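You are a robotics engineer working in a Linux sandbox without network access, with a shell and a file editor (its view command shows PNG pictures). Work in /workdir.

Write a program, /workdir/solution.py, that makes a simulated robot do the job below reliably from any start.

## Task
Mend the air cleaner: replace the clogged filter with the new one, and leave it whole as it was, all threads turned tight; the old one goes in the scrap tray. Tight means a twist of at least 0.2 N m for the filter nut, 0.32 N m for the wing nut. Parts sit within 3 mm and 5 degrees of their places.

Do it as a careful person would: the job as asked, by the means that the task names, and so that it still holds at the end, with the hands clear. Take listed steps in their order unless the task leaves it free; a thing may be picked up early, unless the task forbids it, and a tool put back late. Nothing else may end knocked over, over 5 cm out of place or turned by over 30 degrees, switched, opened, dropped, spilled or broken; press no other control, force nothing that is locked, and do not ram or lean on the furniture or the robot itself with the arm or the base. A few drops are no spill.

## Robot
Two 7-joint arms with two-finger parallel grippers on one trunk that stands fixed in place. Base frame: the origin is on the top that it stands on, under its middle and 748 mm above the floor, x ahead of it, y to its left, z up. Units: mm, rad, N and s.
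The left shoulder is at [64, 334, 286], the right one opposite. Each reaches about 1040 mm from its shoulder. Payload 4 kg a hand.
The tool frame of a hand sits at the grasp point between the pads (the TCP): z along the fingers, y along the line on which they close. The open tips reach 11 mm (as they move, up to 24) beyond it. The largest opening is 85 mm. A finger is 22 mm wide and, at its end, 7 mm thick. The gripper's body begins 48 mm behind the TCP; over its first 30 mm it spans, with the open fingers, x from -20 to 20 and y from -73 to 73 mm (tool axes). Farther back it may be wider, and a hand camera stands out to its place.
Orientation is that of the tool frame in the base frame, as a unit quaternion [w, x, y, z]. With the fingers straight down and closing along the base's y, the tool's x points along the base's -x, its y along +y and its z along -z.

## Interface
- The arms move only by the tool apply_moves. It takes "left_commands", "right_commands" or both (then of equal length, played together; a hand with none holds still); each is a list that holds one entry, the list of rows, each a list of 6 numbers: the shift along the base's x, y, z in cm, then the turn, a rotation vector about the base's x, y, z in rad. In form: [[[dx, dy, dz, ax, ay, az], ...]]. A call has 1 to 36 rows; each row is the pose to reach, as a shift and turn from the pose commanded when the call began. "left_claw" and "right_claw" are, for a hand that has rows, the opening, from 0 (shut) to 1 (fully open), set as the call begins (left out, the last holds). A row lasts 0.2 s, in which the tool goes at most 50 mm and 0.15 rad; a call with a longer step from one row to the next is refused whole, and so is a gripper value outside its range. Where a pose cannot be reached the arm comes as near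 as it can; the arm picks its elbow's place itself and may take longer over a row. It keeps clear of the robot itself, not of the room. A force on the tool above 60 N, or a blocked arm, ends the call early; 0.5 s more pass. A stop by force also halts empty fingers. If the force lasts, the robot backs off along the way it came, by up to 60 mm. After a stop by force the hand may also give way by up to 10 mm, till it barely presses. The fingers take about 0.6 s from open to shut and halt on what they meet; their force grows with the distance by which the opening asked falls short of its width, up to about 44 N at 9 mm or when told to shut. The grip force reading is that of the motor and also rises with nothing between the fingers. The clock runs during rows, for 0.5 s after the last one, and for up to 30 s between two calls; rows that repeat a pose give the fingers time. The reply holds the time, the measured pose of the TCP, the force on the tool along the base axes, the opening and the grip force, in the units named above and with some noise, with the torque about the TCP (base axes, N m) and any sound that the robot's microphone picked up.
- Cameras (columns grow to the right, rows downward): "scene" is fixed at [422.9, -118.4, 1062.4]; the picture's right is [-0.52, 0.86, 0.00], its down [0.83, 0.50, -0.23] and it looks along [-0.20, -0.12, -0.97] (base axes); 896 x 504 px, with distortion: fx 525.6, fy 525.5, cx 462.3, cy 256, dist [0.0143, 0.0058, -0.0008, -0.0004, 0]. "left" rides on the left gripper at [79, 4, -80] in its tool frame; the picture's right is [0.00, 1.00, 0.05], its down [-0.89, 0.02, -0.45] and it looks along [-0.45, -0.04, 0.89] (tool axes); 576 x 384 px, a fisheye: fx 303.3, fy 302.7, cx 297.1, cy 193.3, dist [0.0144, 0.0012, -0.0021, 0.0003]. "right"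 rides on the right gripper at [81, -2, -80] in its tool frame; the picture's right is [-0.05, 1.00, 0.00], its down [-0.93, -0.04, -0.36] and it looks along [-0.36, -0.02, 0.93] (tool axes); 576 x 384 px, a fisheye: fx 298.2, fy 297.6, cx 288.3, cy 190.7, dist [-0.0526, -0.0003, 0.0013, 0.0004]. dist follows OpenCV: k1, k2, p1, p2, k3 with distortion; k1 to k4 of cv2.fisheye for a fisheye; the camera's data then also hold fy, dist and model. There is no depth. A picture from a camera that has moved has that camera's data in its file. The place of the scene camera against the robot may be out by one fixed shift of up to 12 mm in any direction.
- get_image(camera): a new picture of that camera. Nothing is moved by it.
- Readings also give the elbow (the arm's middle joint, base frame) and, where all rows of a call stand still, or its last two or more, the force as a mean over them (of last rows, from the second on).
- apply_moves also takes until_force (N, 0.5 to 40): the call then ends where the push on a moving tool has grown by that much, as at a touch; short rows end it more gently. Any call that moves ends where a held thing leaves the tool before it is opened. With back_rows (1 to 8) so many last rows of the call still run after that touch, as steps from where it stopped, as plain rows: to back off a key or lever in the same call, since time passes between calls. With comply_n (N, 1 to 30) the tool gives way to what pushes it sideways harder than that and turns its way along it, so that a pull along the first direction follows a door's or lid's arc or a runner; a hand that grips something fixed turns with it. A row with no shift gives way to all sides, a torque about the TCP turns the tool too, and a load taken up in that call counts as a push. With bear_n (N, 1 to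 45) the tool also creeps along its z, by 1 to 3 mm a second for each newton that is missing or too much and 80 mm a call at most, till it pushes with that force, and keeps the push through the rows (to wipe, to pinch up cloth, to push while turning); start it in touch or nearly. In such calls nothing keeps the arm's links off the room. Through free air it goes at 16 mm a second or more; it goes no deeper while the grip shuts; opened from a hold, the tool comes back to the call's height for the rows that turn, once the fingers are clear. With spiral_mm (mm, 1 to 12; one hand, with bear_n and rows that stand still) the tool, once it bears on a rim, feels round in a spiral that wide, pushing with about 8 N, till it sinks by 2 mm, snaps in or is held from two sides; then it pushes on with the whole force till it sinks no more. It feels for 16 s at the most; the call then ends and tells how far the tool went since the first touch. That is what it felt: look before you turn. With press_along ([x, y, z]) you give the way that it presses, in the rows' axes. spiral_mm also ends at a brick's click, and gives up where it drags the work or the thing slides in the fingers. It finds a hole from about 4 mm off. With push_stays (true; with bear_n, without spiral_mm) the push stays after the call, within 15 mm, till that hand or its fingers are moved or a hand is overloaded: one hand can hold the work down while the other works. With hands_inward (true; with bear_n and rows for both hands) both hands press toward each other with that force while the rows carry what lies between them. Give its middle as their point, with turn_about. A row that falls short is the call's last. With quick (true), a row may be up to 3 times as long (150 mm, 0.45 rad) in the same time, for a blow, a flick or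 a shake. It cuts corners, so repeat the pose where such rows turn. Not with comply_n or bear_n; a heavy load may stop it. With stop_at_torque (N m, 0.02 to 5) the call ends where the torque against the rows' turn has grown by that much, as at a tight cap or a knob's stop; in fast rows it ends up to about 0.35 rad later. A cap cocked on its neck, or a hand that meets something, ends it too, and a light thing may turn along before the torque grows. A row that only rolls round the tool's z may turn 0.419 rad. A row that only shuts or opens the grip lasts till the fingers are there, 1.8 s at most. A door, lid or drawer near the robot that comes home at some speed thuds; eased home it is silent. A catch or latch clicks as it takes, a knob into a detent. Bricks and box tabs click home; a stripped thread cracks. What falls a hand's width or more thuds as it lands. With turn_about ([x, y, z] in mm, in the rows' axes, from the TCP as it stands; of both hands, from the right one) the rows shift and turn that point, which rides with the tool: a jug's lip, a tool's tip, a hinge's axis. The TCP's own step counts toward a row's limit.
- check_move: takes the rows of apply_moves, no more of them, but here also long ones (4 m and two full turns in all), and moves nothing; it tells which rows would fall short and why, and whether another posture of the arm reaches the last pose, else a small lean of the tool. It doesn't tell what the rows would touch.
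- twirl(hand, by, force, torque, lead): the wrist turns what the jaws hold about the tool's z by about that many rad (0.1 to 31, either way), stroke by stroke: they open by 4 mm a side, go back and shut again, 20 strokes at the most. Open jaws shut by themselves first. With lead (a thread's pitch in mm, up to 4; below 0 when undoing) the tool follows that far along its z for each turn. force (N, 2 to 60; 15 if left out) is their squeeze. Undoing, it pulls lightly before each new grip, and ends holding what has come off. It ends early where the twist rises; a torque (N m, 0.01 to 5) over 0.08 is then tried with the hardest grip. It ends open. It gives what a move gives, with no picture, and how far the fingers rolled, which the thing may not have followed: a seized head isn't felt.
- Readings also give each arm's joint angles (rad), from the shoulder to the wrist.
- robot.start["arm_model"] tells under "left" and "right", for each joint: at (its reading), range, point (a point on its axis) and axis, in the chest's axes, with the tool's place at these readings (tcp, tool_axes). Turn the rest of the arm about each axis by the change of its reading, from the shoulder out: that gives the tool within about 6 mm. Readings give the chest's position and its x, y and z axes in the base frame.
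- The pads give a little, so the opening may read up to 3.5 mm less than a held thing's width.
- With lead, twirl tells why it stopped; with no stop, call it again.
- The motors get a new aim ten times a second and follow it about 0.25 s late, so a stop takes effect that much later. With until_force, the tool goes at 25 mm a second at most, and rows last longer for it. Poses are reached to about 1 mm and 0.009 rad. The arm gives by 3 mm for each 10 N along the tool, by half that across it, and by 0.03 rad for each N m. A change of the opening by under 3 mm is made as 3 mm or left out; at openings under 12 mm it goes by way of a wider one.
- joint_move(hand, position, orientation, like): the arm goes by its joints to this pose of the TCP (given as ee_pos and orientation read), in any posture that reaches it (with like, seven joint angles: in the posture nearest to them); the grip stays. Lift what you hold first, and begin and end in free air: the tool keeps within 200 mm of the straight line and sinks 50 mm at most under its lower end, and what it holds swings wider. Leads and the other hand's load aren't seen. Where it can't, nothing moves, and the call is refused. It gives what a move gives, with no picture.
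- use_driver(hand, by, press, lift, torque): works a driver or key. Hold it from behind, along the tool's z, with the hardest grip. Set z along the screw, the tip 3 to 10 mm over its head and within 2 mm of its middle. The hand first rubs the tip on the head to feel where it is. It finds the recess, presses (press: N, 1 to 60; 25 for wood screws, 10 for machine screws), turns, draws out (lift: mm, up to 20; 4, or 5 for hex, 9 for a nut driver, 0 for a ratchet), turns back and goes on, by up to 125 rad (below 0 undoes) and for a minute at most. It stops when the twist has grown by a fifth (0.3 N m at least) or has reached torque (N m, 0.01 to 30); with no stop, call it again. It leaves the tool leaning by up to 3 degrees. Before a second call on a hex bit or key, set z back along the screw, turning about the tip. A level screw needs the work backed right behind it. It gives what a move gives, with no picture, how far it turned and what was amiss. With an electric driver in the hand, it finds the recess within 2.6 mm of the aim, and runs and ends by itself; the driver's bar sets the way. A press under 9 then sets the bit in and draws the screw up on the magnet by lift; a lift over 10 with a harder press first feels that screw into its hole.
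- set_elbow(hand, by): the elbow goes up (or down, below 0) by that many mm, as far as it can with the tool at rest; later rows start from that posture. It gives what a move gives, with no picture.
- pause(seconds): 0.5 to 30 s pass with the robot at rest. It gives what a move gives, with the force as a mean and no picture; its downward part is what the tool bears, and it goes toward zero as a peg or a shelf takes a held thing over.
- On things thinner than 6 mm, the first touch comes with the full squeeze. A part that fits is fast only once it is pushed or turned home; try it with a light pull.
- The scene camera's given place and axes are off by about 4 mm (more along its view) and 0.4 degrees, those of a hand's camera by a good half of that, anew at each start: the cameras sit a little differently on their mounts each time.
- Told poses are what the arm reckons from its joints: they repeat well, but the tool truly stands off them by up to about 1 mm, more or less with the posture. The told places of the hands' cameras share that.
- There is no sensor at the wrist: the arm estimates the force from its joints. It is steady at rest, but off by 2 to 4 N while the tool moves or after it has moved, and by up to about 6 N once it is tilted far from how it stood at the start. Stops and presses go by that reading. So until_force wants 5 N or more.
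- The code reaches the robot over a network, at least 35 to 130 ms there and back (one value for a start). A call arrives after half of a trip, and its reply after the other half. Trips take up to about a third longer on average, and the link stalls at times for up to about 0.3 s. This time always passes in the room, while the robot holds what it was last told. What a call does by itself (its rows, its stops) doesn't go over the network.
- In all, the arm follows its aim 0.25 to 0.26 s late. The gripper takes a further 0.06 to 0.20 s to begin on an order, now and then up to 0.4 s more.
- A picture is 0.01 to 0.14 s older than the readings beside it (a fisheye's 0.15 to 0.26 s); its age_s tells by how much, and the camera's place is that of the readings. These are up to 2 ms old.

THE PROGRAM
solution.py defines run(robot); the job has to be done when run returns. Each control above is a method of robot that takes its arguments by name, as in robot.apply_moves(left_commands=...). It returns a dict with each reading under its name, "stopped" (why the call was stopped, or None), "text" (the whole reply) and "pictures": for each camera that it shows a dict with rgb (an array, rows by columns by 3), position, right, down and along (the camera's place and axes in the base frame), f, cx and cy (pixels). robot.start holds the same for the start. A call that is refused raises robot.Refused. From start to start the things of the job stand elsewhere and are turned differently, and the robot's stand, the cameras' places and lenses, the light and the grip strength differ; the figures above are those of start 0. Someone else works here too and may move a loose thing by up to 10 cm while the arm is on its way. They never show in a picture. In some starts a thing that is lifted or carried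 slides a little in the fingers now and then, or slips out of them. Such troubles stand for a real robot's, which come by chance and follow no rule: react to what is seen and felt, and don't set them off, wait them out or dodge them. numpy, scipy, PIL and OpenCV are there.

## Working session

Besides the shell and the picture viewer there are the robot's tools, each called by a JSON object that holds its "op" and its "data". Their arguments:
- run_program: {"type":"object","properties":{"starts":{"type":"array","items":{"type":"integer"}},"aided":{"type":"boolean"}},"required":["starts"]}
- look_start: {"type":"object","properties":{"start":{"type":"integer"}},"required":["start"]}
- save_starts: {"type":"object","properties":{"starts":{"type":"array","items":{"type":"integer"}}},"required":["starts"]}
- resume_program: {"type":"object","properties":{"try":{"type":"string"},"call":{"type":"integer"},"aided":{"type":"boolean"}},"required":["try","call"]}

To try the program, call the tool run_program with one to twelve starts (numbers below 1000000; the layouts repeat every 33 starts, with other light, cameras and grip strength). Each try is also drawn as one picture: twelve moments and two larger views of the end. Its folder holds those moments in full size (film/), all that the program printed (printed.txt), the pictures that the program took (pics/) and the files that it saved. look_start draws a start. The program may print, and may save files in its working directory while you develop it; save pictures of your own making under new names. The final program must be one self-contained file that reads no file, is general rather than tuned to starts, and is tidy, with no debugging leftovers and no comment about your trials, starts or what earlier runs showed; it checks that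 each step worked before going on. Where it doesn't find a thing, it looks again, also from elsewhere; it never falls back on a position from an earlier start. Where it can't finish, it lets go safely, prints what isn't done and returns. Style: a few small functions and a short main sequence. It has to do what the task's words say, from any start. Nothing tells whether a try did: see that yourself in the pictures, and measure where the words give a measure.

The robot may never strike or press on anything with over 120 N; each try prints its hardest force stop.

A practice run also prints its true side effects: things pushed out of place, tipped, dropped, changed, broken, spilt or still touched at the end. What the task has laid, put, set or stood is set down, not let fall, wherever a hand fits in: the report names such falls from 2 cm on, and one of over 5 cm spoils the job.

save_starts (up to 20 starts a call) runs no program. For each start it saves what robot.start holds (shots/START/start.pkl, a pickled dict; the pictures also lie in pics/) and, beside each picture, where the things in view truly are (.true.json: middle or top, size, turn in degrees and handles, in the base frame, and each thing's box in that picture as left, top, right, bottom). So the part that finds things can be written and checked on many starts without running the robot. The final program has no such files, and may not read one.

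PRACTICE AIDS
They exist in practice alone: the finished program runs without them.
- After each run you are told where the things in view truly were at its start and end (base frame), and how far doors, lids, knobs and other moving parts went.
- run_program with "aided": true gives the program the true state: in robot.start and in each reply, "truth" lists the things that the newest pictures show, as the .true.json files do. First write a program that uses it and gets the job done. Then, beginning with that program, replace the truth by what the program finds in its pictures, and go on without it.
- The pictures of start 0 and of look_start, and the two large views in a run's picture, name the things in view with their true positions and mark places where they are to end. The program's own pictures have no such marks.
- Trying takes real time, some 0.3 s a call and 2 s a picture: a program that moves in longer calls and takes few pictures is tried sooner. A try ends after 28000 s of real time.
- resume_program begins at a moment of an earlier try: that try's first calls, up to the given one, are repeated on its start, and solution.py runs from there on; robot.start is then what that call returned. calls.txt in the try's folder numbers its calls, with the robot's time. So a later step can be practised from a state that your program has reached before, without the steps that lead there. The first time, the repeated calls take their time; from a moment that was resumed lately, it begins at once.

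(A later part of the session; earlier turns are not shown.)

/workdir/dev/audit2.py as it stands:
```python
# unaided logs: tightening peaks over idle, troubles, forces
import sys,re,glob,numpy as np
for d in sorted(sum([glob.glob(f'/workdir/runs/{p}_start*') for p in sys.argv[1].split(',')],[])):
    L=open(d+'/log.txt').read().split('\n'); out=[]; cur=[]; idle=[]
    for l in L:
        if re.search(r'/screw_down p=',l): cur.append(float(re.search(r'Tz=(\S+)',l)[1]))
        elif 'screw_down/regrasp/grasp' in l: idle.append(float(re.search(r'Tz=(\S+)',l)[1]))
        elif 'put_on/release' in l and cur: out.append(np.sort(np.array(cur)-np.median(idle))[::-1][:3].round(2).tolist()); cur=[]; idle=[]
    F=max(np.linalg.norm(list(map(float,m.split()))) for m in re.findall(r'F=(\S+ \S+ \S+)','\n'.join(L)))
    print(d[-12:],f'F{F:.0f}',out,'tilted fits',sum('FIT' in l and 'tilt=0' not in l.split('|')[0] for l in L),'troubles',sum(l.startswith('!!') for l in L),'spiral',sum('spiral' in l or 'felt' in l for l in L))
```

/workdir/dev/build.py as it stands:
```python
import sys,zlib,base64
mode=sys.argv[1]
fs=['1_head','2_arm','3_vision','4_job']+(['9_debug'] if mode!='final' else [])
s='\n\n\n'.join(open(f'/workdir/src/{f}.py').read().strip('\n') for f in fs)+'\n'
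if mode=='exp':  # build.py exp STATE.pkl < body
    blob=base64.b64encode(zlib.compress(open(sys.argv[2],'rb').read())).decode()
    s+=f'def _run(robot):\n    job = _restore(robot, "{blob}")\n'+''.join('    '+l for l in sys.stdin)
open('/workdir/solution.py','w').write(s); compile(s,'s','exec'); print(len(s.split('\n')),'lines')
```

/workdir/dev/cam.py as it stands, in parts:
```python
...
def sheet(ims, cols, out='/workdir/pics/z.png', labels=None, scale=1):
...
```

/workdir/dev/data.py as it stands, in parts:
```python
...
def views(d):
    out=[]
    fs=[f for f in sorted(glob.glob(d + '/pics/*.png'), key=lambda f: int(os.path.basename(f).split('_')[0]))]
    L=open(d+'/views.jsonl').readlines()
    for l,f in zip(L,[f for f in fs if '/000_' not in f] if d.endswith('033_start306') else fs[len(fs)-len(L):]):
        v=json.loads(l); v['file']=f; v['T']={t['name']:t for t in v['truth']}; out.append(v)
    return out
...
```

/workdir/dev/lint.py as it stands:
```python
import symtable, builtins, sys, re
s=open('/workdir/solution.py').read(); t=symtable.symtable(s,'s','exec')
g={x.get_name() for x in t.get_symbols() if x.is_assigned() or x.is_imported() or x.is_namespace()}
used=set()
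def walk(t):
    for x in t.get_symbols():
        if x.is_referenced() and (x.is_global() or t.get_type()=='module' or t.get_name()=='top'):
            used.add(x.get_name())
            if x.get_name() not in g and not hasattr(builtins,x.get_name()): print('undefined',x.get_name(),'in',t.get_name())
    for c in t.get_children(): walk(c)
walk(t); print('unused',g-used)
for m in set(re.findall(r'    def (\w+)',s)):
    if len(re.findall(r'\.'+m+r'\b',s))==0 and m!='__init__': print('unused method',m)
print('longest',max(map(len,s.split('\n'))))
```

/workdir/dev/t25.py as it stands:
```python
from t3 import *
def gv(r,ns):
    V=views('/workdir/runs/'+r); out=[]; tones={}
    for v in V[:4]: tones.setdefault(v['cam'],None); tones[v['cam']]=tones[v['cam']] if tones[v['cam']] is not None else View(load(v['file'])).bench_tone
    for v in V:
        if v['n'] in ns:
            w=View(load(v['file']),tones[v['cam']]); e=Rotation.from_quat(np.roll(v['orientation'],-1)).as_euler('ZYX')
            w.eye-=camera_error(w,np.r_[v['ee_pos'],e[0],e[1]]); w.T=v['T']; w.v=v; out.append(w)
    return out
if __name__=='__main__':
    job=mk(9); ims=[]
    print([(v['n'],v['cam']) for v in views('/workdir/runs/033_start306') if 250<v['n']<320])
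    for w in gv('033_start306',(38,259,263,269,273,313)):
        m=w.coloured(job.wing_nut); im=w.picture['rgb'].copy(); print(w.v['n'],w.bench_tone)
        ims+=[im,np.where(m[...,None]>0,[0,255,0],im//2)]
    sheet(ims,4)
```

{"op": "run_program", "data": {"starts": [340,341,342,343,344,345,346,347,348,349,350,351]}}

```text
start 340: the program ran to its end; ended at 879 s after 473 calls; force stops 0; side effects: none; picture: runs/043_start340/film.png
truly, at the start (base frame, mm): new filter middle [257.0, 236.0, 24.0], turned -46.0 degrees; filter cover middle [149.0, 67.0, 86.0], turned -84.0 degrees; wing nut middle [149.0, 67.0, 141.0], turned 79.0 degrees; cleaner scrap top [282.0, -182.0, -1.0], turned -56.0 degrees; leaflet middle [454.0, 193.0, 134.0], turned -102.0 degrees
truly, at the end (base frame, mm): new filter middle [149.0, 68.0, 70.0], turned -111.0 degrees; filter cover middle [149.0, 67.0, 86.0], turned -85.0 degrees; filter nut middle [149.0, 67.0, 106.0], turned 28.0 degrees; wing nut middle [149.0, 67.0, 140.0], turned -25.0 degrees; clogged filter middle [283.0, -182.0, 28.0], turned -141.0 degrees; cleaner scrap top [282.0, -181.0, -1.0], turned -56.0 degrees
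344 put_on: the filter cover slipped out of the hand
END cpu 43

start 341: the program ran to its end; ended at 918 s after 491 calls; force stops 0; side effects: none; picture: runs/043_start341/film.png
truly, at the start (base frame, mm): new filter middle [65.0, -205.0, 28.0], turned -152.0 degrees; filter cover middle [179.0, -138.0, 93.0], turned 93.0 degrees; wing nut middle [179.0, -138.0, 151.0], turned 93.0 degrees; cleaner scrap top [134.0, 109.0, 2.0], turned 104.0 degrees
truly, at the end (base frame, mm): filter cover middle [179.0, -138.0, 93.0], turned 94.0 degrees; wing nut middle [179.0, -138.0, 151.0], turned -156.0 degrees; clogged filter middle [133.0, 110.0, 32.0], turned 66.0 degrees; cleaner scrap top [134.0, 109.0, 2.0], turned 104.0 degrees
289 put_on: the left arm has no way to where it has to go
END cpu 39

start 342: the program ran to its end; ended at 835 s after 425 calls; force stops 0; side effects: none; picture: runs/043_start342/film.png
truly, at the start (base frame, mm): new filter middle [271.0, -296.0, 19.0], turned -105.0 degrees; filter cover middle [175.0, -137.0, 79.0], turned 95.0 degrees; wing nut middle [175.0, -137.0, 135.0], turned 76.0 degrees; cleaner scrap top [160.0, 86.0, -5.0], turned 94.0 degrees
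truly, at the end (base frame, mm): filter cover middle [175.0, -138.0, 79.0], turned 98.0 degrees; wing nut middle [175.0, -137.0, 133.0], turned 174.0 degrees; clogged filter middle [159.0, 86.0, 23.0], turned 64.0 degrees; cleaner scrap top [160.0, 86.0, -5.0], turned 94.0 degrees
END cpu 39

start 343: the program ran to its end; ended at 994 s after 508 calls; force stops 0; side effects: none; picture: runs/043_start343/film.png
truly, at the start (base frame, mm): new filter middle [160.0, -202.0, 25.0], turned 81.0 degrees; filter cover middle [165.0, 140.0, 89.0], turned 86.0 degrees; wing nut middle [165.0, 140.0, 145.0], turned 122.0 degrees; cleaner scrap top [262.0, 389.0, 1.0], turned 61.0 degrees; scrap tray middle [262.0, 389.0, 15.0], turned 61.0 degrees
truly, at the end (base frame, mm): new filter middle [166.0, 140.0, 72.0], turned 46.0 degrees; filter cover middle [165.0, 141.0, 89.0], turned 86.0 degrees; wing nut middle [165.0, 140.0, 144.0], turned -176.0 degrees; clogged filter middle [259.0, 390.0, 30.0], turned -154.0 degrees; cleaner scrap top [262.0, 389.0, 1.0], turned 61.0 degrees
393 put_on: the fingers did not get the wing nut
409 put_on: something is in the way to the wing nut
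END cpu 56

start 344: the program ran to its end; ended at 1007 s after 594 calls; force stops 0; side effects: none; picture: runs/043_start344/film.png
truly, at the start (base frame, mm): new filter middle [200.0, 264.0, 25.0], turned -14.0 degrees; filter cover middle [146.0, 132.0, 88.0], turned -86.0 degrees; wing nut middle [146.0, 132.0, 144.0], turned -86.0 degrees; cleaner scrap top [172.0, -117.0, -1.0], turned -58.0 degrees; leaflet middle [435.0, 158.0, 128.0], turned -96.0 degrees; scrap tray middle [172.0, -117.0, 12.0], turned -58.0 degrees
truly, at the end (base frame, mm): new filter middle [147.0, 133.0, 72.0], turned -91.0 degrees; filter cover middle [147.0, 132.0, 88.0], turned -84.0 degrees; filter nut middle [146.0, 132.0, 109.0], turned -90.0 degrees; wing nut middle [146.0, 132.0, 144.0], turned -62.0 degrees; clogged filter middle [172.0, -119.0, 28.0], turned -59.0 degrees
END cpu 41

start 345: the program ran to its end; ended at 992 s after 535 calls; force stops 0; side effects: none; picture: runs/043_start345/film.png
truly, at the start (base frame, mm): new filter middle [104.0, 94.0, 26.0], turned 52.0 degrees; filter cover middle [152.0, -53.0, 90.0], turned -86.0 degrees; wing nut middle [152.0, -53.0, 146.0], turned 64.0 degrees; cleaner scrap top [307.0, -319.0, 1.0], turned -102.0 degrees; leaflet middle [464.0, 48.0, 139.0], turned -84.0 degrees; scrap tray middle [307.0, -319.0, 15.0], turned -102.0 degrees
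truly, at the end (base frame, mm): filter cover middle [152.0, -53.0, 90.0], turned -143.0 degrees; wing nut middle [152.0, -53.0, 145.0], turned 49.0 degrees; clogged filter middle [307.0, -320.0, 30.0], turned -75.0 degrees; cleaner scrap top [307.0, -320.0, 1.0], turned -102.0 degrees
END cpu 44

start 346: the program ran to its end; ended at 922 s after 459 calls; force stops 0; side effects: none; picture: runs/043_start346/film.png
truly, at the start (base frame, mm): new filter middle [202.0, 10.0, 29.0], turned 179.0 degrees; filter cover middle [205.0, 305.0, 99.0], turned 96.0 degrees; wing nut middle [205.0, 305.0, 160.0], turned 3.0 degrees; cleaner scrap top [158.0, 614.0, 1.0], turned 124.0 degrees
truly, at the end (base frame, mm): new filter middle [206.0, 305.0, 80.0], turned 111.0 degrees; filter cover middle [205.0, 305.0, 99.0], turned 99.0 degrees; filter nut middle [205.0, 305.0, 121.0], turned 119.0 degrees; wing nut middle [205.0, 305.0, 160.0], turned -163.0 degrees; clogged filter middle [156.0, 615.0, 33.0], turned -84.0 degrees; scrap tray middle [158.0, 614.0, 15.0], turned 124.0 degrees
END cpu 36

start 347: the program ran to its end; ended at 951 s after 480 calls; force stops 0; side effects: none; picture: runs/043_start347/film.png
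truly, at the start (base frame, mm): new filter middle [220.0, 385.0, 28.0], turned 139.0 degrees; filter cover middle [121.0, 164.0, 91.0], turned -85.0 degrees; wing nut middle [121.0, 164.0, 147.0], turned -85.0 degrees; cleaner scrap top [139.0, -148.0, 3.0], turned -83.0 degrees; leaflet middle [428.0, 75.0, 122.0], turned -102.0 degrees; scrap tray middle [139.0, -148.0, 16.0], turned -83.0 degrees
truly, at the end (base frame, mm): new filter middle [121.0, 164.0, 75.0], turned 61.0 degrees; filter cover middle [122.0, 165.0, 91.0], turned -85.0 degrees; filter nut middle [121.0, 164.0, 112.0], turned -49.0 degrees; wing nut middle [121.0, 164.0, 147.0], turned 8.0 degrees; clogged filter middle [136.0, -148.0, 32.0], turned -50.0 degrees
END cpu 42

start 348: the program ran to its end; ended at 903 s after 462 calls; force stops 0; side effects: none; picture: runs/043_start348/film.png
truly, at the start (base frame, mm): new filter middle [281.0, 163.0, 22.0], turned -4.0 degrees; filter cover middle [209.0, 301.0, 89.0], turned 86.0 degrees; wing nut middle [209.0, 301.0, 149.0], turned 86.0 degrees; cleaner scrap top [166.0, 581.0, -5.0], turned 100.0 degrees
truly, at the end (base frame, mm): new filter middle [209.0, 301.0, 72.0], turned -40.0 degrees; filter cover middle [209.0, 302.0, 89.0], turned 86.0 degrees; filter nut middle [209.0, 301.0, 111.0], turned 86.0 degrees; wing nut middle [209.0, 301.0, 149.0], turned -131.0 degrees; clogged filter middle [164.0, 581.0, 26.0], turned -76.0 degrees; cleaner scrap top [166.0, 581.0, -5.0], turned 100.0 degrees; scrap tray middle [166.0, 581.0, 9.0], turned 100.0 degrees
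END cpu 43

start 349: the program ran to its end; ended at 934 s after 460 calls; force stops 0; side effects: none; picture: runs/043_start349/film.png
truly, at the start (base frame, mm): new filter middle [225.0, 194.0, 22.0], turned -36.0 degrees; filter cover middle [156.0, -65.0, 85.0], turned -89.0 degrees; wing nut middle [156.0, -65.0, 142.0], turned -97.0 degrees; cleaner scrap top [206.0, -307.0, -2.0], turned -90.0 degrees; leaflet middle [429.0, -94.0, 135.0], turned -83.0 degrees; scrap tray middle [206.0, -307.0, 11.0], turned -90.0 degrees
truly, at the end (base frame, mm): filter cover middle [156.0, -65.0, 85.0], turned -89.0 degrees; wing nut middle [156.0, -65.0, 140.0], turned 54.0 degrees; clogged filter middle [205.0, -311.0, 26.0], turned -166.0 degrees; cleaner scrap top [206.0, -307.0, -2.0], turned -90.0 degrees
END cpu 38

start 350: the program ran to its end; ended at 919 s after 520 calls; force stops 0; side effects: none; picture: runs/043_start350/film.png
truly, at the start (base frame, mm): new filter middle [133.0, 107.0, 28.0], turned -4.0 degrees; filter cover middle [147.0, -42.0, 92.0], turned -91.0 degrees; wing nut middle [147.0, -42.0, 150.0], turned -173.0 degrees; cleaner scrap top [227.0, -324.0, 2.0], turned -107.0 degrees; leaflet middle [481.0, -186.0, 138.0], turned -92.0 degrees; scrap tray middle [227.0, -324.0, 15.0], turned -107.0 degrees
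truly, at the end (base frame, mm): filter cover middle [146.0, -41.0, 92.0], turned -96.0 degrees; wing nut middle [147.0, -42.0, 149.0], turned -71.0 degrees; clogged filter middle [226.0, -325.0, 32.0], turned -91.0 degrees; cleaner scrap top [228.0, -324.0, 2.0], turned -107.0 degrees
292 put_on: the filter nut slipped out of the hand
END cpu 39

start 351: the program ran to its end; ended at 1009 s after 509 calls; force stops 0; side effects: none; picture: runs/043_start351/film.png
truly, at the start (base frame, mm): new filter middle [144.0, -246.0, 24.0], turned -70.0 degrees; filter cover middle [216.0, 90.0, 85.0], turned 89.0 degrees; wing nut middle [216.0, 90.0, 139.0], turned 89.0 degrees; cleaner scrap top [250.0, 388.0, -1.0], turned 93.0 degrees; scrap tray middle [250.0, 388.0, 12.0], turned 93.0 degrees
truly, at the end (base frame, mm): new filter middle [216.0, 89.0, 69.0], turned -138.0 degrees; filter cover middle [216.0, 90.0, 85.0], turned 89.0 degrees; filter nut middle [216.0, 90.0, 105.0], turned -140.0 degrees; wing nut middle [216.0, 90.0, 139.0], turned 16.0 degrees; clogged filter middle [250.0, 388.0, 27.0], turned -99.0 degrees; cleaner scrap top [250.0, 388.0, -1.0], turned 93.0 degrees
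END cpu 40
```

```bash
cd /workdir; (cd dev; python audit2.py 043 | cut -c1-200); awk '$1>=380 && $1<=445 || /^!!/' runs/043_start343/log.txt | cut -c1-170; grep 'FIT wing' runs/043_start343/log.txt | tail -12; awk '$1>=255 && $1<=300 || /^!!/' runs/043_start341/log.txt | cut -c1-190 | awk '!/check/ || NR%6==0'
```

```text
043_start340 F12 [[0.99, 0.88, 0.54], [0.8, 0.71, 0.53]] tilted fits 0 troubles 1 spiral 0
043_start341 F11 [[0.58, 0.5, 0.45], [1.01, 0.77, 0.62]] tilted fits 0 troubles 1 spiral 0
043_start342 F14 [[0.83, 0.71, 0.58], [0.88, 0.62, 0.6]] tilted fits 0 troubles 0 spiral 0
043_start343 F12 [[1.0, 0.87, 0.86], [0.82, 0.79, 0.64]] tilted fits 0 troubles 2 spiral 0
043_start344 F12 [[0.8, 0.74, 0.71], [0.75, 0.74, 0.72]] tilted fits 0 troubles 0 spiral 0
043_start345 F15 [[1.0, 0.99, 0.66], [0.88, 0.85, 0.71]] tilted fits 0 troubles 0 spiral 0
043_start346 F9 [[0.64, 0.62, 0.6], [0.94, 0.78, 0.72]] tilted fits 0 troubles 0 spiral 0
043_start347 F11 [[1.06, 0.7, 0.65], [0.94, 0.6, 0.49]] tilted fits 0 troubles 0 spiral 0
043_start348 F11 [[0.62, 0.6, 0.56], [0.78, 0.72, 0.68]] tilted fits 1 troubles 0 spiral 0
043_start349 F16 [[1.17, 0.56, 0.49], [0.68, 0.67, 0.55]] tilted fits 0 troubles 0 spiral 0
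043_start350 F14 [[0.57, 0.46, 0.44], [0.8, 0.69, 0.66]] tilted fits 0 troubles 1 spiral 0
043_start351 F12 [[0.64, 0.54, 0.44], [0.63, 0.57, 0.55]] tilted fits 0 troubles 0 spiral 0
380 737 r put_on/feel_top p=165.6 140.8 173.6 y=-0.01 F=-0 0 -3 Tz=-0.04 w=14.3
381 739 r put_on/feel_top/touch p=165.6 140.9 158.2 y=-0.01 F=-0 -0 -1 Tz=-0.06 w=14.3 TOUCH
382 740 r put_on/feel_top p=165.7 140.7 188.1 y=-0.00 F=-0 1 -3 Tz=-0.17 w=14.3
384 744 r pick/approach/travel p=299.6 135.8 67.2 y=0.73 F=1 0 -2 Tz=0.02 w=85.1 q=0.9 0.8 -0.4 1.5 0.4 0.9 -0.6
385 745 r pick/approach/touch p=299.8 135.6 67.7 y=0.73 F=1 0 -2 Tz=-0.01 w=85.1
386 746 r approach/look_closely/look p=299.8 135.6 67.7 y=0.73 F=1 0 -3 Tz=-0.01 w=85.1
387 FIT wing nut x1 0.55/0.76 at 300 135 6 yaw=133 tilt=0 1s 
388 748 r put_on/pick/align p=299.8 135.6 67.6 y=0.73 F=1 0 -3 Tz=0.00 w=56.3
389 748 r put_on/pick/align p=300.9 134.6 67.8 y=0.74 F=-0 0 -2 Tz=-0.14 w=56.3
390 751 r put_on/pick/touch p=299.9 134.7 21.9 y=0.74 F=-0 0 -1 Tz=0.10 w=56.3
391 753 r put_on/pick/grasp p=300.0 134.5 22.4 y=0.74 F=-0 -0 -2 Tz=0.03 w=0.0
392 754 r pick/grasp/release p=300.0 134.5 22.4 y=0.74 F=-0 -0 -2 Tz=0.04 w=55.7
393 755 r pick/grasp/release p=300.8 134.9 67.8 y=0.74 F=0 1 -4 Tz=-0.10 w=55.7
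!! put_on: the fingers did not get the wing nut
395 759 r pick/approach/travel p=300.4 134.0 67.2 y=0.74 F=-0 1 -1 Tz=-0.05 w=85.1 q=0.9 0.8 -0.4 1.5 0.4 0.9 -0.6
396 760 r pick/approach/touch p=300.4 134.1 67.5 y=0.74 F=0 1 -2 Tz=-0.03 w=85.1
397 760 r approach/look_closely/look p=300.4 134.1 67.5 y=0.74 F=0 1 -2 Tz=-0.05 w=85.1
398 FIT wing nut x1 0.08/0.08 at 272 104 6 yaw=149 tilt=0 1s 
400 764 r look_round/overlook/travel p=340.7 89.7 244.0 y=-0.01 F=1 -0 -4 Tz=-0.11 w=85.1 q=0.8 0.5 -0.3 1.4 0.1 1.3 -1.1
401 765 r look_round/overlook/look p=340.7 89.9 243.7 y=-0.00 F=0 0 -3 Tz=-0.15 w=85.1
404 767 r look_round/overlook/travel p=340.1 179.6 243.5 y=-0.00 F=-0 0 -2 Tz=0.00 w=85.1 q=1.0 0.7 -0.2 1.0 0.2 1.4 -1.2
405 768 r look_round/overlook/look p=340.1 179.6 243.6 y=-0.00 F=-0 1 -3 Tz=0.00 w=85.1
406 FIT wing nut x2 0.56/0.74 at 247 69 6 yaw=140 tilt=0 8s 
408 778 r pick/approach/travel p=246.3 69.2 173.6 y=0.87 F=-0 -0 -3 Tz=-0.08 w=85.1 q=0.8 0.5 -0.5 1.7 0.3 1.0 -0.5
409 785 r pick/approach/touch p=247.1 68.8 70.6 y=0.87 F=0 -1 -0 Tz=0.06 w=85.1 TOUCH
!! put_on: something is in the way to the wing nut
411 788 r pick/approach/travel p=244.2 66.6 176.0 y=0.87 l=-0.20 F=-1 0 -2 Tz=-0.02 w=85.1 q=0.8 0.4 -0.5 1.9 0.4 0.7 -0.6
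412 794 r pick/approach/touch p=244.9 66.6 70.1 y=0.87 l=-0.20 F=0 1 1 Tz=0.09 w=85.1
413 794 r approach/look_closely/look p=244.8 66.6 70.0 y=0.87 l=-0.20 F=0 1 2 Tz=0.09 w=85.1
414 FIT wing nut x1 0.61/0.79 at 246 70 6 yaw=-39 tilt=0 1s 
415 797 r put_on/pick/align p=244.6 66.6 68.4 y=0.87 l=-0.21 F=-0 2 -3 Tz=-0.07 w=56.3
416 798 r put_on/pick/align p=243.3 67.6 68.7 y=0.90 l=-0.20 F=0 0 -2 Tz=-0.02 w=56.3
417 800 r put_on/pick/touch p=243.1 67.1 23.1 y=0.90 l=-0.20 F=0 0 -3 Tz=0.08 w=56.3
418 802 r put_on/pick/grasp p=243.2 67.2 23.3 y=0.90 l=-0.20 F=-0 0 -3 Tz=0.06 w=17.6
420 808 r stow/set_down/travel p=222.2 -17.3 50.6 y=0.69 l=-0.20 F=-1 2 -3 Tz=0.01 w=17.6 q=1.2 0.5 -0.0 2.3 0.7 0.2 -1.1
421 811 r stow/set_down/touch p=221.9 -17.3 23.3 y=0.69 l=-0.20 F=-0 1 -3 Tz=0.04 w=17.6 TOUCH
422 812 r stow/set_down/release p=222.0 -17.4 23.2 y=0.69 l=-0.20 F=-0 1 -3 Tz=0.04 w=56.1
423 813 r stow/set_down/release p=215.7 -22.7 67.4 y=0.69 l=-0.20 F=0 -1 -2 Tz=-0.01 w=56.1
424 814 r set_down/look_closely/look p=215.3 -22.8 67.4 y=0.69 l=-0.20 F=0 -1 -2 Tz=0.04 w=84.7
425 FIT wing nut x1 0.60/0.76 at 225 -15 6 yaw=129 tilt=0 1s 
427 819 r pick/approach/travel p=225.0 -14.9 67.2 y=0.68 F=-0 1 -2 Tz=0.00 w=84.7 q=0.9 0.5 -0.3 2.1 0.3 0.5 -0.7
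428 820 r pick/approach/touch p=225.0 -15.0 67.7 y=0.68 F=-0 1 -3 Tz=-0.02 w=84.7
429 821 r approach/look_closely/look p=224.9 -15.1 67.8 y=0.68 F=-0 1 -3 Tz=-0.02 w=84.7
430 FIT wing nut x1 0.61/0.79 at 225 -15 6 yaw=127 tilt=0 1s 
431 823 r put_on/pick/align p=224.9 -15.1 67.7 y=0.68 F=-0 1 -3 Tz=-0.01 w=56.1
432 824 r put_on/pick/align p=224.8 -14.9 67.6 y=0.65 F=-1 1 -3 Tz=-0.06 w=56.1
433 826 r put_on/pick/touch p=225.3 -14.5 22.5 y=0.65 F=-1 -1 -2 Tz=-0.01 w=56.1
434 828 r put_on/pick/grasp p=225.2 -14.6 22.4 y=0.65 F=-1 -1 -2 Tz=-0.01 w=17.6
436 834 r put_on/lower_onto_stud/travel p=164.9 139.8 181.3 y=0.01 F=1 0 -2 Tz=-0.07 w=17.6 q=1.3 0.5 -0.1 1.6 0.1 1.0 -1.4
437 check find_stroke/roll_limit/count_reachable right hand would fall short: row 25.. (row 25: the arm would meet the robot's body; short by 0.0 mm and 0.052 rad; anothe
438 check find_stroke/roll_limit/count_reachable right hand would fall short: row 25.. (row 25: the arm would meet the robot's body; short by 0.0 mm and 0.052 rad; anothe
439 check find_stroke/roll_limit/count_reachable right hand would fall short: row 25.. (row 25: the arm would meet the robot's body; short by 0.0 mm and 0.052 rad; anothe
443 835 r put_on/lower_onto_stud/align p=165.1 139.8 181.8 y=0.00 F=1 0 -2 Tz=-0.05 w=17.6
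444 839 r put_on/lower_onto_stud/align p=165.7 140.6 182.1 y=2.91 F=0 0 -2 Tz=-0.09 w=17.6
445 841 r put_on/lower_onto_stud/touch p=165.0 140.3 169.0 y=2.92 F=-1 1 -2 Tz=-0.09 w=17.2 TOUCH
39 FIT wing nut x1 0.58/0.76 at 165 140 145 yaw=33 tilt=0 0s 
39 FIT wing nut x1 0.58/0.72 at 165 140 145 yaw=33 tilt=0 0s 
43 FIT wing nut x1 0.60/0.78 at 165 140 144 yaw=33 tilt=0 0s 
43 FIT wing nut x1 0.60/0.73 at 166 140 144 yaw=33 tilt=0 0s 
54 FIT wing nut x1 0.61/0.76 at 165 140 144 yaw=32 tilt=0 0s 
117 FIT wing nut x1 0.52/0.72 at 300 135 6 yaw=132 tilt=0 1s 
387 FIT wing nut x1 0.55/0.76 at 300 135 6 yaw=133 tilt=0 1s 
398 FIT wing nut x1 0.08/0.08 at 272 104 6 yaw=149 tilt=0 1s 
406 FIT wing nut x2 0.56/0.74 at 247 69 6 yaw=140 tilt=0 8s 
414 FIT wing nut x1 0.61/0.79 at 246 70 6 yaw=-39 tilt=0 1s 
425 FIT wing nut x1 0.60/0.76 at 225 -15 6 yaw=129 tilt=0 1s 
430 FIT wing nut x1 0.61/0.79 at 225 -15 6 yaw=127 tilt=0 1s 
255 507 r look_round/overlook/travel p=199.7 154.3 250.0 y=0.00 F=2 2 0 Tz=-0.05 w=85.3 q=1.4 0.5 0.2 1.4 -0.1 1.3 -1.2
256 508 r look_round/overlook/look p=199.9 153.9 250.4 y=0.00 F=2 1 0 Tz=0.00 w=85.3
259 515 r approach/park/travel p=199.9 -699.7 399.9 y=-1.19 F=1 1 -1 Tz=0.03 w=85.3 q=1.0 -0.4 1.8 1.4 0.4 1.7 -0.3
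262 check approach/travel/count_reachable left hand would fall short: row 31.. (row 31: the arm would meet the other arm; short by 0.0 mm and 0.977 rad; no clear posture reaches the last pos
268 check approach/travel/count_reachable left hand would fall short: row 29.. (row 29: the arm would meet the other arm; short by 28.0 mm and 0.087 rad; no clear posture reaches the last po
274 check approach/travel/count_reachable left hand would fall short: row 29.. (row 29: the arm would meet the other arm; short by 7.0 mm and 0.0 rad; no clear posture reaches the last pose 
280 check approach/travel/count_reachable left hand would fall short: row 24.. (row 24: the arm would meet the robot's body; short by 10.0 mm and 0.017 rad; no clear posture reaches the last
286 check approach/travel/count_reachable left hand would fall short: row 30.. (row 30: the arm would meet the robot's body; short by 1.0 mm and 0.576 rad; no clear posture reaches the last 
!! put_on: the left arm has no way to where it has to go
291 526 l pick/approach/travel p=268.6 107.1 211.1 y=0.05 F=-1 -0 1 Tz=0.02 w=85.3 q=-0.1 0.3 -1.1 2.1 0.3 1.0 -1.2
292 532 l pick/approach/travel p=66.4 -204.2 109.6 y=-0.55 F=0 -0 -1 Tz=0.10 w=85.3 q=1.1 0.9 -0.9 1.4 0.7 1.1 -1.6
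293 534 l pick/approach/touch p=65.7 -203.8 108.8 y=-0.55 F=0 -1 -1 Tz=0.07 w=85.3
294 534 l approach/look_closely/look p=65.7 -203.7 108.8 y=-0.55 F=0 -1 -1 Tz=0.07 w=85.3
295 FIT new filter x1 0.81/1.17 at 64 -206 28 yaw=0 tilt=0 1s 
296 536 l put_on/pick/align p=65.7 -203.7 108.9 y=-0.55 F=0 -1 -1 Tz=0.07 w=85.3
297 537 l put_on/pick/align p=64.6 -206.1 108.8 y=-0.57 F=-0 -2 -1 Tz=0.07 w=85.3
298 540 l put_on/pick/touch p=64.1 -206.2 63.1 y=-0.57 F=1 -1 -1 Tz=0.09 w=85.3
299 541 l put_on/pick/grasp p=64.1 -206.4 63.3 y=-0.57 F=1 -0 -1 Tz=0.09 w=56.4
```

```bash
cd /workdir; grep -hiE 'crack|thud|sound|heard' runs/0[34]*/log.txt | sed -E 's/^[0-9]+ [0-9]+ [lr] //; s/p=.* w=[0-9.]+//; s/q=[-0-9. ]+//; s/[0-9.]+/N/g' | cut -c1-200 | sort | uniq -c | sort -rn | head -12; grep -B3 -A12 'tilt=[19]' runs/043_start348/log.txt | cut -c1-150 | head -50
```

```text
      1 stow/set_down/travel  heard: thud stopped in row N (right hand): the held thing left the tool; the commanded pose is now the measured one
      1 put_on/lower_onto_stud/travel  heard: thud stopped in row N (left hand): the held thing left the tool; the commanded pose is now the measured one
260 509 r pick/approach/travel p=284.2 160.8 109.7 y=1.14 F=0 0 -0 Tz=0.04 w=84.5 q=0.7 0.9 -0.9 1.4 0.8 1.2 -0.6
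261 509 r pick/approach/touch p=284.3 160.9 110.1 y=1.14 F=0 0 -0 Tz=0.04 w=84.5
262 510 r approach/look_closely/look p=284.3 160.8 110.0 y=1.14 F=0 0 -0 Tz=0.04 w=84.5
263 FIT new filter x1 0.27/0.44 at 228 180 20 yaw=281 tilt=90 1s 
265 514 r look_round/overlook/travel p=324.5 115.7 248.6 y=-0.00 F=1 -1 -1 Tz=0.01 w=84.5 q=0.6 0.7 -0.8 1.3 0.5 1.4 -1.4
266 515 r look_round/overlook/look p=324.7 116.0 248.3 y=0.00 F=0 -1 -1 Tz=0.00 w=84.5
269 517 r look_round/overlook/travel p=324.5 205.6 248.3 y=0.00 F=-0 -1 -0 Tz=-0.03 w=84.5 q=0.8 0.8 -0.7 0.9 0.5 1.5 -1.4
270 518 r look_round/overlook/look p=324.6 205.7 248.4 y=0.00 F=0 -1 0 Tz=-0.02 w=84.5
271 FIT new filter x2 0.81/1.09 at 222 179 22 yaw=0 tilt=0 3s 
273 524 r pick/approach/travel p=221.8 179.3 145.3 y=0.66 F=1 -0 -0 Tz=-0.08 w=84.5 q=0.8 0.8 -0.8 1.4 0.6 1.2 -1.1
274 526 r pick/approach/touch p=222.0 179.2 101.8 y=0.66 F=0 -2 0 Tz=-0.04 w=84.5
275 527 r approach/look_closely/look p=221.9 179.6 102.1 y=0.66 F=0 -2 0 Tz=-0.03 w=84.5
276 FIT new filter x1 0.75/1.04 at 221 179 22 yaw=0 tilt=0 1s 
277 529 r put_on/pick/align p=221.9 179.5 102.1 y=0.66 F=0 -2 0 Tz=-0.03 w=84.5
278 530 r put_on/pick/align p=222.0 179.7 102.3 y=0.67 F=0 -1 0 Tz=-0.01 w=84.5
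279 533 r put_on/pick/touch p=221.4 179.3 56.9 y=0.67 F=0 -1 -0 Tz=0.10 w=84.5
```

{"op": "run_program", "data": {"starts": [352,353,354,355,356,357,358,359,360,361,362,370]}}

```text
start 352: the program ran to its end; ended at 1076 s after 554 calls; force stops 0; side effects: none; picture: runs/044_start352/film.png
truly, at the start (base frame, mm): new filter middle [99.0, 94.0, 26.0], turned -2.0 degrees; filter cover middle [56.0, -129.0, 87.0], turned -88.0 degrees; wing nut middle [56.0, -129.0, 140.0], turned -88.0 degrees; cleaner scrap top [221.0, -405.0, 1.0], turned -57.0 degrees; leaflet middle [345.0, -46.0, 139.0], turned -86.0 degrees; scrap tray middle [221.0, -405.0, 14.0], turned -57.0 degrees
truly, at the end (base frame, mm): filter cover middle [57.0, -129.0, 87.0], turned -88.0 degrees; wing nut middle [56.0, -129.0, 140.0], turned -24.0 degrees; clogged filter middle [220.0, -402.0, 30.0], turned -165.0 degrees; cleaner scrap top [221.0, -405.0, 1.0], turned -57.0 degrees
END cpu 47

start 353: the program ran to its end; ended at 943 s after 464 calls; force stops 0; side effects: none; picture: runs/044_start353/film.png
truly, at the start (base frame, mm): new filter middle [78.0, 553.0, 27.0], turned -137.0 degrees; filter cover middle [96.0, 189.0, 94.0], turned -85.0 degrees; wing nut middle [96.0, 189.0, 152.0], turned -85.0 degrees; cleaner scrap top [254.0, -70.0, 1.0], turned -65.0 degrees; scrap tray middle [254.0, -70.0, 15.0], turned -65.0 degrees; leaflet middle [371.0, 324.0, 130.0], turned -68.0 degrees
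truly, at the end (base frame, mm): new filter middle [95.0, 190.0, 76.0], turned -12.0 degrees; filter cover middle [95.0, 190.0, 94.0], turned -85.0 degrees; filter nut middle [96.0, 189.0, 115.0], turned 75.0 degrees; wing nut middle [96.0, 189.0, 152.0], turned 31.0 degrees; clogged filter middle [253.0, -69.0, 31.0], turned -32.0 degrees; cleaner scrap top [254.0, -70.0, 1.0], turned -65.0 degrees
END cpu 41

start 354: the program ran to its end; ended at 852 s after 470 calls; force stops 0; side effects: none; picture: runs/044_start354/film.png
truly, at the start (base frame, mm): new filter middle [227.0, 77.0, 18.0], turned 97.0 degrees; filter cover middle [196.0, 212.0, 78.0], turned 88.0 degrees; wing nut middle [196.0, 212.0, 132.0], turned -178.0 degrees; cleaner scrap top [231.0, 525.0, -5.0], turned 73.0 degrees; scrap tray middle [231.0, 525.0, 9.0], turned 73.0 degrees
truly, at the end (base frame, mm): new filter middle [196.0, 211.0, 63.0], turned 41.0 degrees; filter cover middle [196.0, 213.0, 78.0], turned 87.0 degrees; filter nut middle [196.0, 212.0, 98.0], turned 128.0 degrees; wing nut middle [196.0, 212.0, 131.0], turned 65.0 degrees; clogged filter middle [228.0, 524.0, 23.0], turned -96.0 degrees; cleaner scrap top [231.0, 525.0, -5.0], turned 73.0 degrees; scrap tray middle [231.0, 525.0, 9.0], turned 73.0 degrees
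END cpu 37

start 355: the program ran to its end; ended at 1036 s after 503 calls; force stops 0; side effects: none; picture: runs/044_start355/film.png
truly, at the start (base frame, mm): new filter middle [203.0, 186.0, 24.0], turned 108.0 degrees; filter cover middle [119.0, 81.0, 86.0], turned -90.0 degrees; wing nut middle [119.0, 81.0, 140.0], turned -90.0 degrees; cleaner scrap top [154.0, -176.0, -1.0], turned -106.0 degrees; leaflet middle [404.0, 15.0, 130.0], turned -104.0 degrees
truly, at the end (base frame, mm): new filter middle [119.0, 81.0, 69.0], turned 33.0 degrees; filter cover middle [119.0, 81.0, 86.0], turned -95.0 degrees; filter nut middle [119.0, 81.0, 106.0], turned 0.0 degrees; wing nut middle [119.0, 81.0, 140.0], turned -14.0 degrees; clogged filter middle [152.0, -178.0, 28.0], turned -70.0 degrees
END cpu 45

start 356: the program ran to its end; ended at 873 s after 459 calls; force stops 0; side effects: none; picture: runs/044_start356/film.png
truly, at the start (base frame, mm): new filter middle [124.0, 191.0, 25.0], turned -39.0 degrees; filter cover middle [147.0, 65.0, 92.0], turned -89.0 degrees; wing nut middle [147.0, 65.0, 151.0], turned -89.0 degrees; cleaner scrap top [70.0, -169.0, -2.0], turned -102.0 degrees; leaflet middle [475.0, 134.0, 137.0], turned -77.0 degrees
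truly, at the end (base frame, mm): new filter middle [148.0, 65.0, 75.0], turned -99.0 degrees; filter cover middle [147.0, 65.0, 92.0], turned -90.0 degrees; filter nut middle [147.0, 65.0, 114.0], turned 16.0 degrees; wing nut middle [147.0, 65.0, 151.0], turned 28.0 degrees; clogged filter middle [68.0, -171.0, 29.0], turned -35.0 degrees; cleaner scrap top [70.0, -169.0, -2.0], turned -102.0 degrees
END cpu 39

start 357: the program ran to its end; ended at 941 s after 499 calls; force stops 0; side effects: none; picture: runs/044_start357/film.png
truly, at the start (base frame, mm): new filter middle [185.0, 484.0, 29.0], turned -9.0 degrees; filter cover middle [72.0, 172.0, 92.0], turned -89.0 degrees; wing nut middle [72.0, 172.0, 148.0], turned -60.0 degrees; cleaner scrap top [12.0, -152.0, 3.0], turned -73.0 degrees; leaflet middle [333.0, 177.0, 130.0], turned -92.0 degrees
truly, at the end (base frame, mm): new filter middle [73.0, 172.0, 75.0], turned -171.0 degrees; filter cover middle [72.0, 173.0, 92.0], turned -89.0 degrees; filter nut middle [72.0, 172.0, 112.0], turned -140.0 degrees; wing nut middle [72.0, 172.0, 147.0], turned -35.0 degrees; clogged filter middle [11.0, -151.0, 32.0], turned -98.0 degrees; cleaner scrap top [12.0, -152.0, 3.0], turned -73.0 degrees
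END cpu 46

start 358: the program ran to its end; ended at 939 s after 472 calls; force stops 0; side effects: none; picture: runs/044_start358/film.png
truly, at the start (base frame, mm): new filter middle [261.0, -413.0, 22.0], turned 136.0 degrees; filter cover middle [186.0, -226.0, 84.0], turned 83.0 degrees; wing nut middle [186.0, -226.0, 140.0], turned -166.0 degrees; cleaner scrap top [221.0, 76.0, -3.0], turned 127.0 degrees
truly, at the end (base frame, mm): filter cover middle [187.0, -225.0, 84.0], turned 81.0 degrees; wing nut middle [186.0, -226.0, 139.0], turned 102.0 degrees; clogged filter middle [219.0, 77.0, 25.0], turned 25.0 degrees; cleaner scrap top [221.0, 76.0, -3.0], turned 127.0 degrees
370 put_on: the wing nut slipped out of the hand
END cpu 53

start 359: the program ran to its end; ended at 887 s after 462 calls; force stops 0; side effects: none; picture: runs/044_start359/film.png
truly, at the start (base frame, mm): new filter middle [244.0, 318.0, 24.0], turned -145.0 degrees; filter cover middle [138.0, 44.0, 92.0], turned -91.0 degrees; wing nut middle [138.0, 44.0, 154.0], turned 179.0 degrees; cleaner scrap top [200.0, -271.0, -4.0], turned -82.0 degrees; leaflet middle [467.0, 67.0, 124.0], turned -93.0 degrees
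truly, at the end (base frame, mm): new filter middle [137.0, 44.0, 74.0], turned 139.0 degrees; filter cover middle [138.0, 44.0, 92.0], turned -91.0 degrees; filter nut middle [138.0, 44.0, 114.0], turned -14.0 degrees; wing nut middle [138.0, 44.0, 152.0], turned 39.0 degrees; clogged filter middle [194.0, -274.0, 28.0], turned -69.0 degrees; cleaner scrap top [200.0, -271.0, -4.0], turned -82.0 degrees
END cpu 39

start 360: the program ran to its end; ended at 983 s after 530 calls; force stops 0; side effects: none; picture: runs/044_start360/film.png
truly, at the start (base frame, mm): new filter middle [80.0, 150.0, 21.0], turned 84.0 degrees; filter cover middle [155.0, -66.0, 84.0], turned -85.0 degrees; wing nut middle [155.0, -66.0, 140.0], turned -85.0 degrees; cleaner scrap top [239.0, -375.0, -5.0], turned -132.0 degrees; leaflet middle [470.0, -79.0, 134.0], turned -101.0 degrees
truly, at the end (base frame, mm): filter cover middle [156.0, -67.0, 84.0], turned -79.0 degrees; wing nut middle [155.0, -66.0, 140.0], turned 3.0 degrees; clogged filter middle [237.0, -377.0, 25.0], turned -77.0 degrees; cleaner scrap top [239.0, -376.0, -5.0], turned -132.0 degrees
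END cpu 41

start 361: the program ran to its end; ended at 895 s after 442 calls; force stops 0; side effects: none; picture: runs/044_start361/film.png
truly, at the start (base frame, mm): new filter middle [257.0, 183.0, 25.0], turned 119.0 degrees; filter cover middle [126.0, 166.0, 96.0], turned -95.0 degrees; wing nut middle [126.0, 166.0, 159.0], turned 79.0 degrees; cleaner scrap top [165.0, -73.0, -3.0], turned -81.0 degrees; leaflet middle [467.0, 256.0, 124.0], turned -84.0 degrees; scrap tray middle [165.0, -73.0, 10.0], turned -81.0 degrees
truly, at the end (base frame, mm): new filter middle [126.0, 167.0, 77.0], turned 50.0 degrees; filter cover middle [126.0, 166.0, 96.0], turned -95.0 degrees; filter nut middle [126.0, 166.0, 118.0], turned -4.0 degrees; wing nut middle [126.0, 166.0, 157.0], turned 16.0 degrees; clogged filter middle [164.0, -72.0, 29.0], turned -60.0 degrees
END cpu 34

start 362: the program ran to its end; ended at 1077 s after 531 calls; force stops 0; side effects: none; picture: runs/044_start362/film.png
truly, at the start (base frame, mm): new filter middle [223.0, 270.0, 31.0], turned 148.0 degrees; filter cover middle [120.0, 77.0, 100.0], turned -83.0 degrees; wing nut middle [120.0, 77.0, 161.0], turned -83.0 degrees; cleaner scrap top [167.0, -173.0, 3.0], turned -95.0 degrees; leaflet middle [448.0, 10.0, 131.0], turned -96.0 degrees; scrap tray middle [167.0, -173.0, 18.0], turned -95.0 degrees
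truly, at the end (base frame, mm): new filter middle [120.0, 76.0, 82.0], turned 73.0 degrees; filter cover middle [120.0, 77.0, 100.0], turned -83.0 degrees; filter nut middle [120.0, 77.0, 123.0], turned -66.0 degrees; wing nut middle [120.0, 77.0, 161.0], turned -56.0 degrees; clogged filter middle [165.0, -174.0, 35.0], turned -43.0 degrees; cleaner scrap top [167.0, -173.0, 3.0], turned -95.0 degrees
211 put_aside: the filter nut slipped out of the hand
END cpu 47

start 370: the program ran to its end; ended at 828 s after 426 calls; force stops 0; side effects: none; picture: runs/044_start370/film.png
truly, at the start (base frame, mm): new filter middle [260.0, 57.0, 23.0], turned 34.0 degrees; filter cover middle [139.0, 106.0, 86.0], turned -95.0 degrees; wing nut middle [139.0, 106.0, 141.0], turned 8.0 degrees; cleaner scrap top [242.0, -79.0, -2.0], turned -95.0 degrees; leaflet middle [477.0, 154.0, 125.0], turned -97.0 degrees; scrap tray middle [242.0, -79.0, 12.0], turned -95.0 degrees
truly, at the end (base frame, mm): new filter middle [138.0, 106.0, 70.0], turned -29.0 degrees; filter cover middle [138.0, 106.0, 86.0], turned -96.0 degrees; wing nut middle [139.0, 106.0, 141.0], turned -40.0 degrees; clogged filter middle [241.0, -79.0, 27.0], turned -44.0 degrees; cleaner scrap top [242.0, -79.0, -2.0], turned -95.0 degrees
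END cpu 37
```

```bash
cd /workdir; (cd dev; python audit2.py 044 | cut -c1-120; python - <<'E'
from t25 import *
ims=[]
for r in ('043_start345','044_start360'):
    V=views('/workdir/runs/'+r)
    ims+=[v['file'] for v in V if v['part']=='filter cover'][:2]+[V[4]['file']]
sheet(ims,3)
E
); grep -E 'FIT filter cover|^==' runs/043_start345/log.txt | cut -c1-120;  awk '/== .* put_aside filter cover/,/== .* put_aside filter nut/' runs/043_start345/log.txt | grep -E 'release|grasp' | cut -c1-120; awk '/== .* put_on filter cover/,/== .* put_on wing/' runs/043_start345/log.txt | grep -E 'release|grasp' | cut -c1-120
```

```text
044_start352 F15 [[0.84, 0.66, 0.52], [0.84, 0.74, 0.66]] tilted fits 0 troubles 0 spiral 0
044_start353 F11 [[0.98, 0.9, 0.5], [0.73, 0.62, 0.54]] tilted fits 0 troubles 0 spiral 0
044_start354 F11 [[0.84, 0.62, 0.56], [0.87, 0.86, 0.7]] tilted fits 0 troubles 0 spiral 0
044_start355 F12 [[0.82, 0.67, 0.64], [0.75, 0.68, 0.58]] tilted fits 0 troubles 0 spiral 0
044_start356 F12 [[0.8, 0.78, 0.66], [0.91, 0.81, 0.55]] tilted fits 0 troubles 0 spiral 0
044_start357 F11 [[1.02, 0.83, 0.5], [0.97, 0.78, 0.49]] tilted fits 0 troubles 0 spiral 0
044_start358 F10 [[0.85, 0.68, 0.62], [0.81, 0.7, 0.65]] tilted fits 2 troubles 1 spiral 0
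044_start359 F13 [[0.87, 0.77, 0.57], [0.64, 0.58, 0.52]] tilted fits 0 troubles 0 spiral 0
044_start360 F13 [[0.55, 0.52, 0.5], [1.09, 0.63, 0.54]] tilted fits 0 troubles 0 spiral 0
044_start361 F13 [[1.17, 1.04, 0.66], [0.93, 0.83, 0.63]] tilted fits 0 troubles 0 spiral 0
044_start362 F13 [[0.61, 0.53, 0.42], [1.04, 0.98, 0.73]] tilted fits 4 troubles 1 spiral 0
044_start370 F13 [[0.94, 0.82, 0.72], [1.01, 0.86, 0.84]] tilted fits 0 troubles 0 spiral 0
== 0 survey bench=0.0 scale=1.000 stud=0.0 0.0 0.00
22 FIT filter cover x4 0.45/0.66 at 153 -59 84 yaw=0 tilt=0 0s 
22 FIT filter cover x4 0.57/0.79 at 154 -53 89 yaw=0 tilt=0 0s 
22 FIT filter cover x4 0.52/0.87 at 155 -52 95 yaw=0 tilt=0 0s 
22 FIT filter cover x4 0.33/0.68 at 155 -56 102 yaw=0 tilt=0 0s 
== 22 feel_bench bench=0.0 scale=1.000 stud=154.6 -51.6 0.00
== 29 measure_cleaner bench=-2.8 scale=1.000 stud=154.6 -51.6 0.00
== 47 put_aside wing nut bench=-2.8 scale=0.976 stud=151.8 -53.0 -2.90 0.24
== 113 put_aside filter cover bench=-2.8 scale=0.976 stud=151.8 -53.0 -2.91 0.24
128 FIT filter cover x1 0.62/1.13 at 329 450 43 yaw=0 tilt=0 1s 
== 128 put_aside filter nut bench=-2.8 scale=0.976 stud=151.8 -53.0 -2.91 0.24
== 199 scrap clogged filter bench=-2.8 scale=0.976 stud=151.8 -53.0 -2.91 0.24
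== 256 put_on new filter bench=-2.8 scale=0.976 stud=151.8 -53.0 -2.91 0.24
== 296 put_on filter nut bench=-2.8 scale=0.976 stud=151.8 -53.0 -2.91 0.24
== 405 put_on filter cover bench=-2.8 scale=0.976 stud=151.8 -53.0 -2.91 0.24
411 FIT filter cover x1 0.59/1.07 at 329 450 43 yaw=0 tilt=0 1s 
423 FIT filter cover x1 0.64/1.10 at 255 106 43 yaw=0 tilt=0 1s 
428 FIT filter cover x1 0.63/1.14 at 255 106 43 yaw=0 tilt=0 1s 
== 444 put_on wing nut bench=-2.8 scale=0.976 stud=151.8 -53.0 -2.91 0.24
== 533 withdraw bench=-2.8 scale=0.976 stud=151.8 -53.0 -2.91 0.24
120 231 l put_aside/take_off/grasp p=151.1 -53.2 139.1 y=-0.00 F=0 -0 -1 Tz=0.13 w=44.8
125 247 l stow/set_down/release p=328.8 450.1 92.3 y=-0.58 F=-1 0 1 Tz=-0.03 w=70.8
126 248 l stow/set_down/release p=328.4 450.7 137.7 y=-0.58 F=0 -1 -0 Tz=-0.02 w=70.8
415 785 l put_on/pick/grasp p=332.1 451.0 93.0 y=0.42 l=0.20 F=-0 -1 0 Tz=0.18 w=44.5
420 798 l stow/set_down/release p=257.6 103.3 93.1 y=-0.85 l=0.20 F=0 -1 -2 Tz=0.01 w=70.5
421 800 l stow/set_down/release p=262.4 95.6 136.3 y=-0.85 l=0.20 F=2 -1 -2 Tz=-0.08 w=70.5
432 814 l put_on/pick/grasp p=255.9 105.8 93.1 y=-0.86 F=-1 -1 -1 Tz=0.33 w=44.5
438 831 l put_on/release p=152.1 -53.0 140.0 y=0.00 F=-1 -0 -1 Tz=0.07 w=70.5
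439 832 l put_on/release p=152.1 -53.0 185.2 y=0.00 F=0 -1 -1 Tz=0.02 w=70.5
```

View /workdir/pics/z.png

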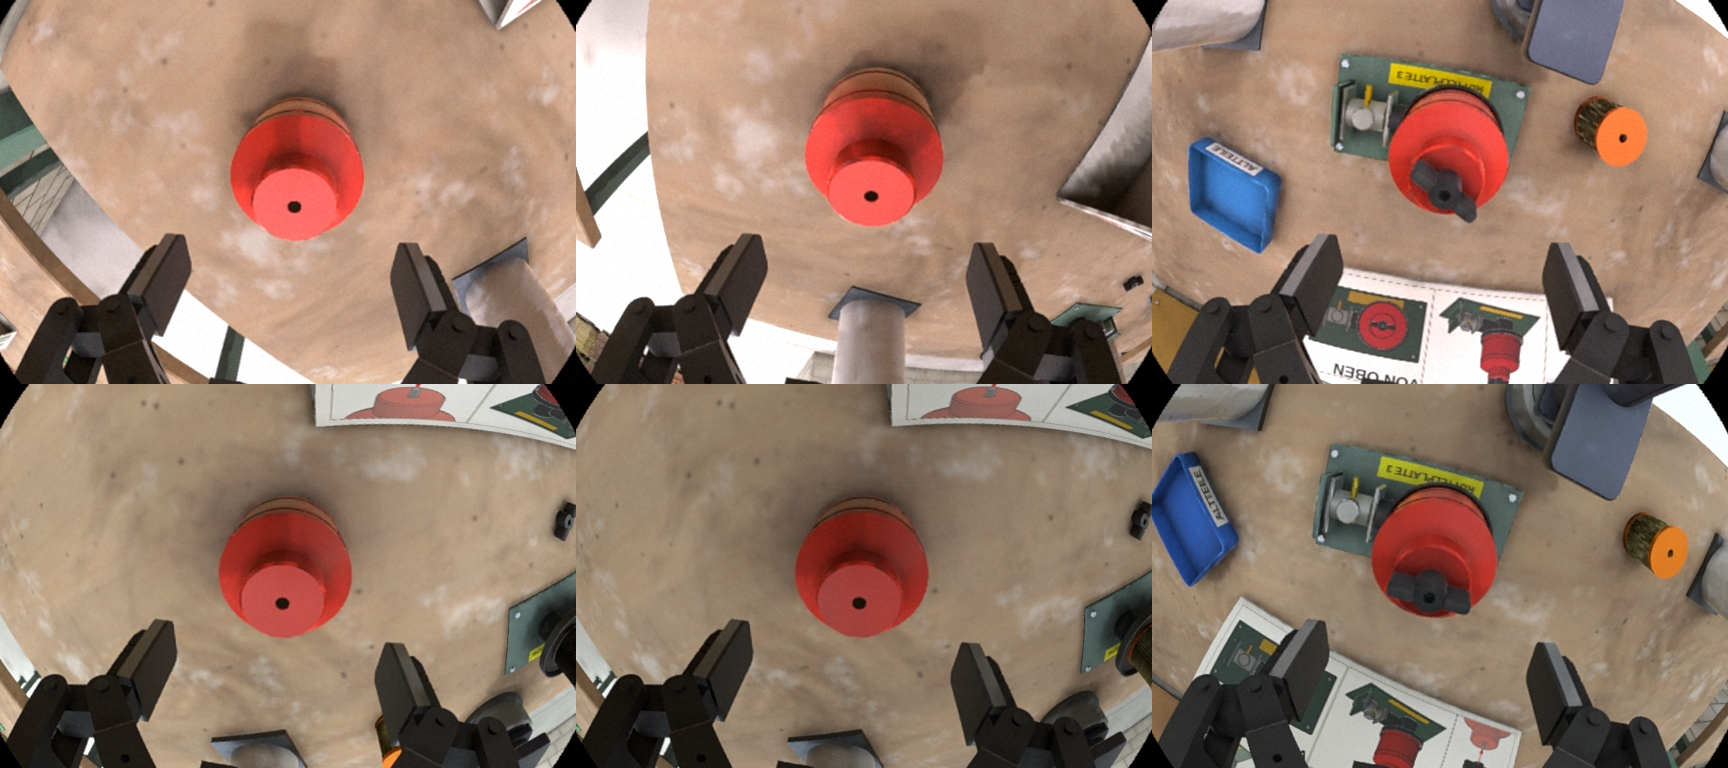

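```bash
cd /workdir; python dev/build.py final; python dev/lint.py; grep -nE 'open\(|pickle|truth|print\(' solution.py; md5sum solution.py; cp solution.py final_045.py
```

```text
1150 lines
unused {'run'}
longest 120
1136:            print(f'{step.__name__}: {trouble}')
1149:        print('Not done:', step.__name__.replace('_', ' '), *(f'the {part.name}' for part in parts))
581be4a914ace6887e6813f9df263b7c  solution.py
```

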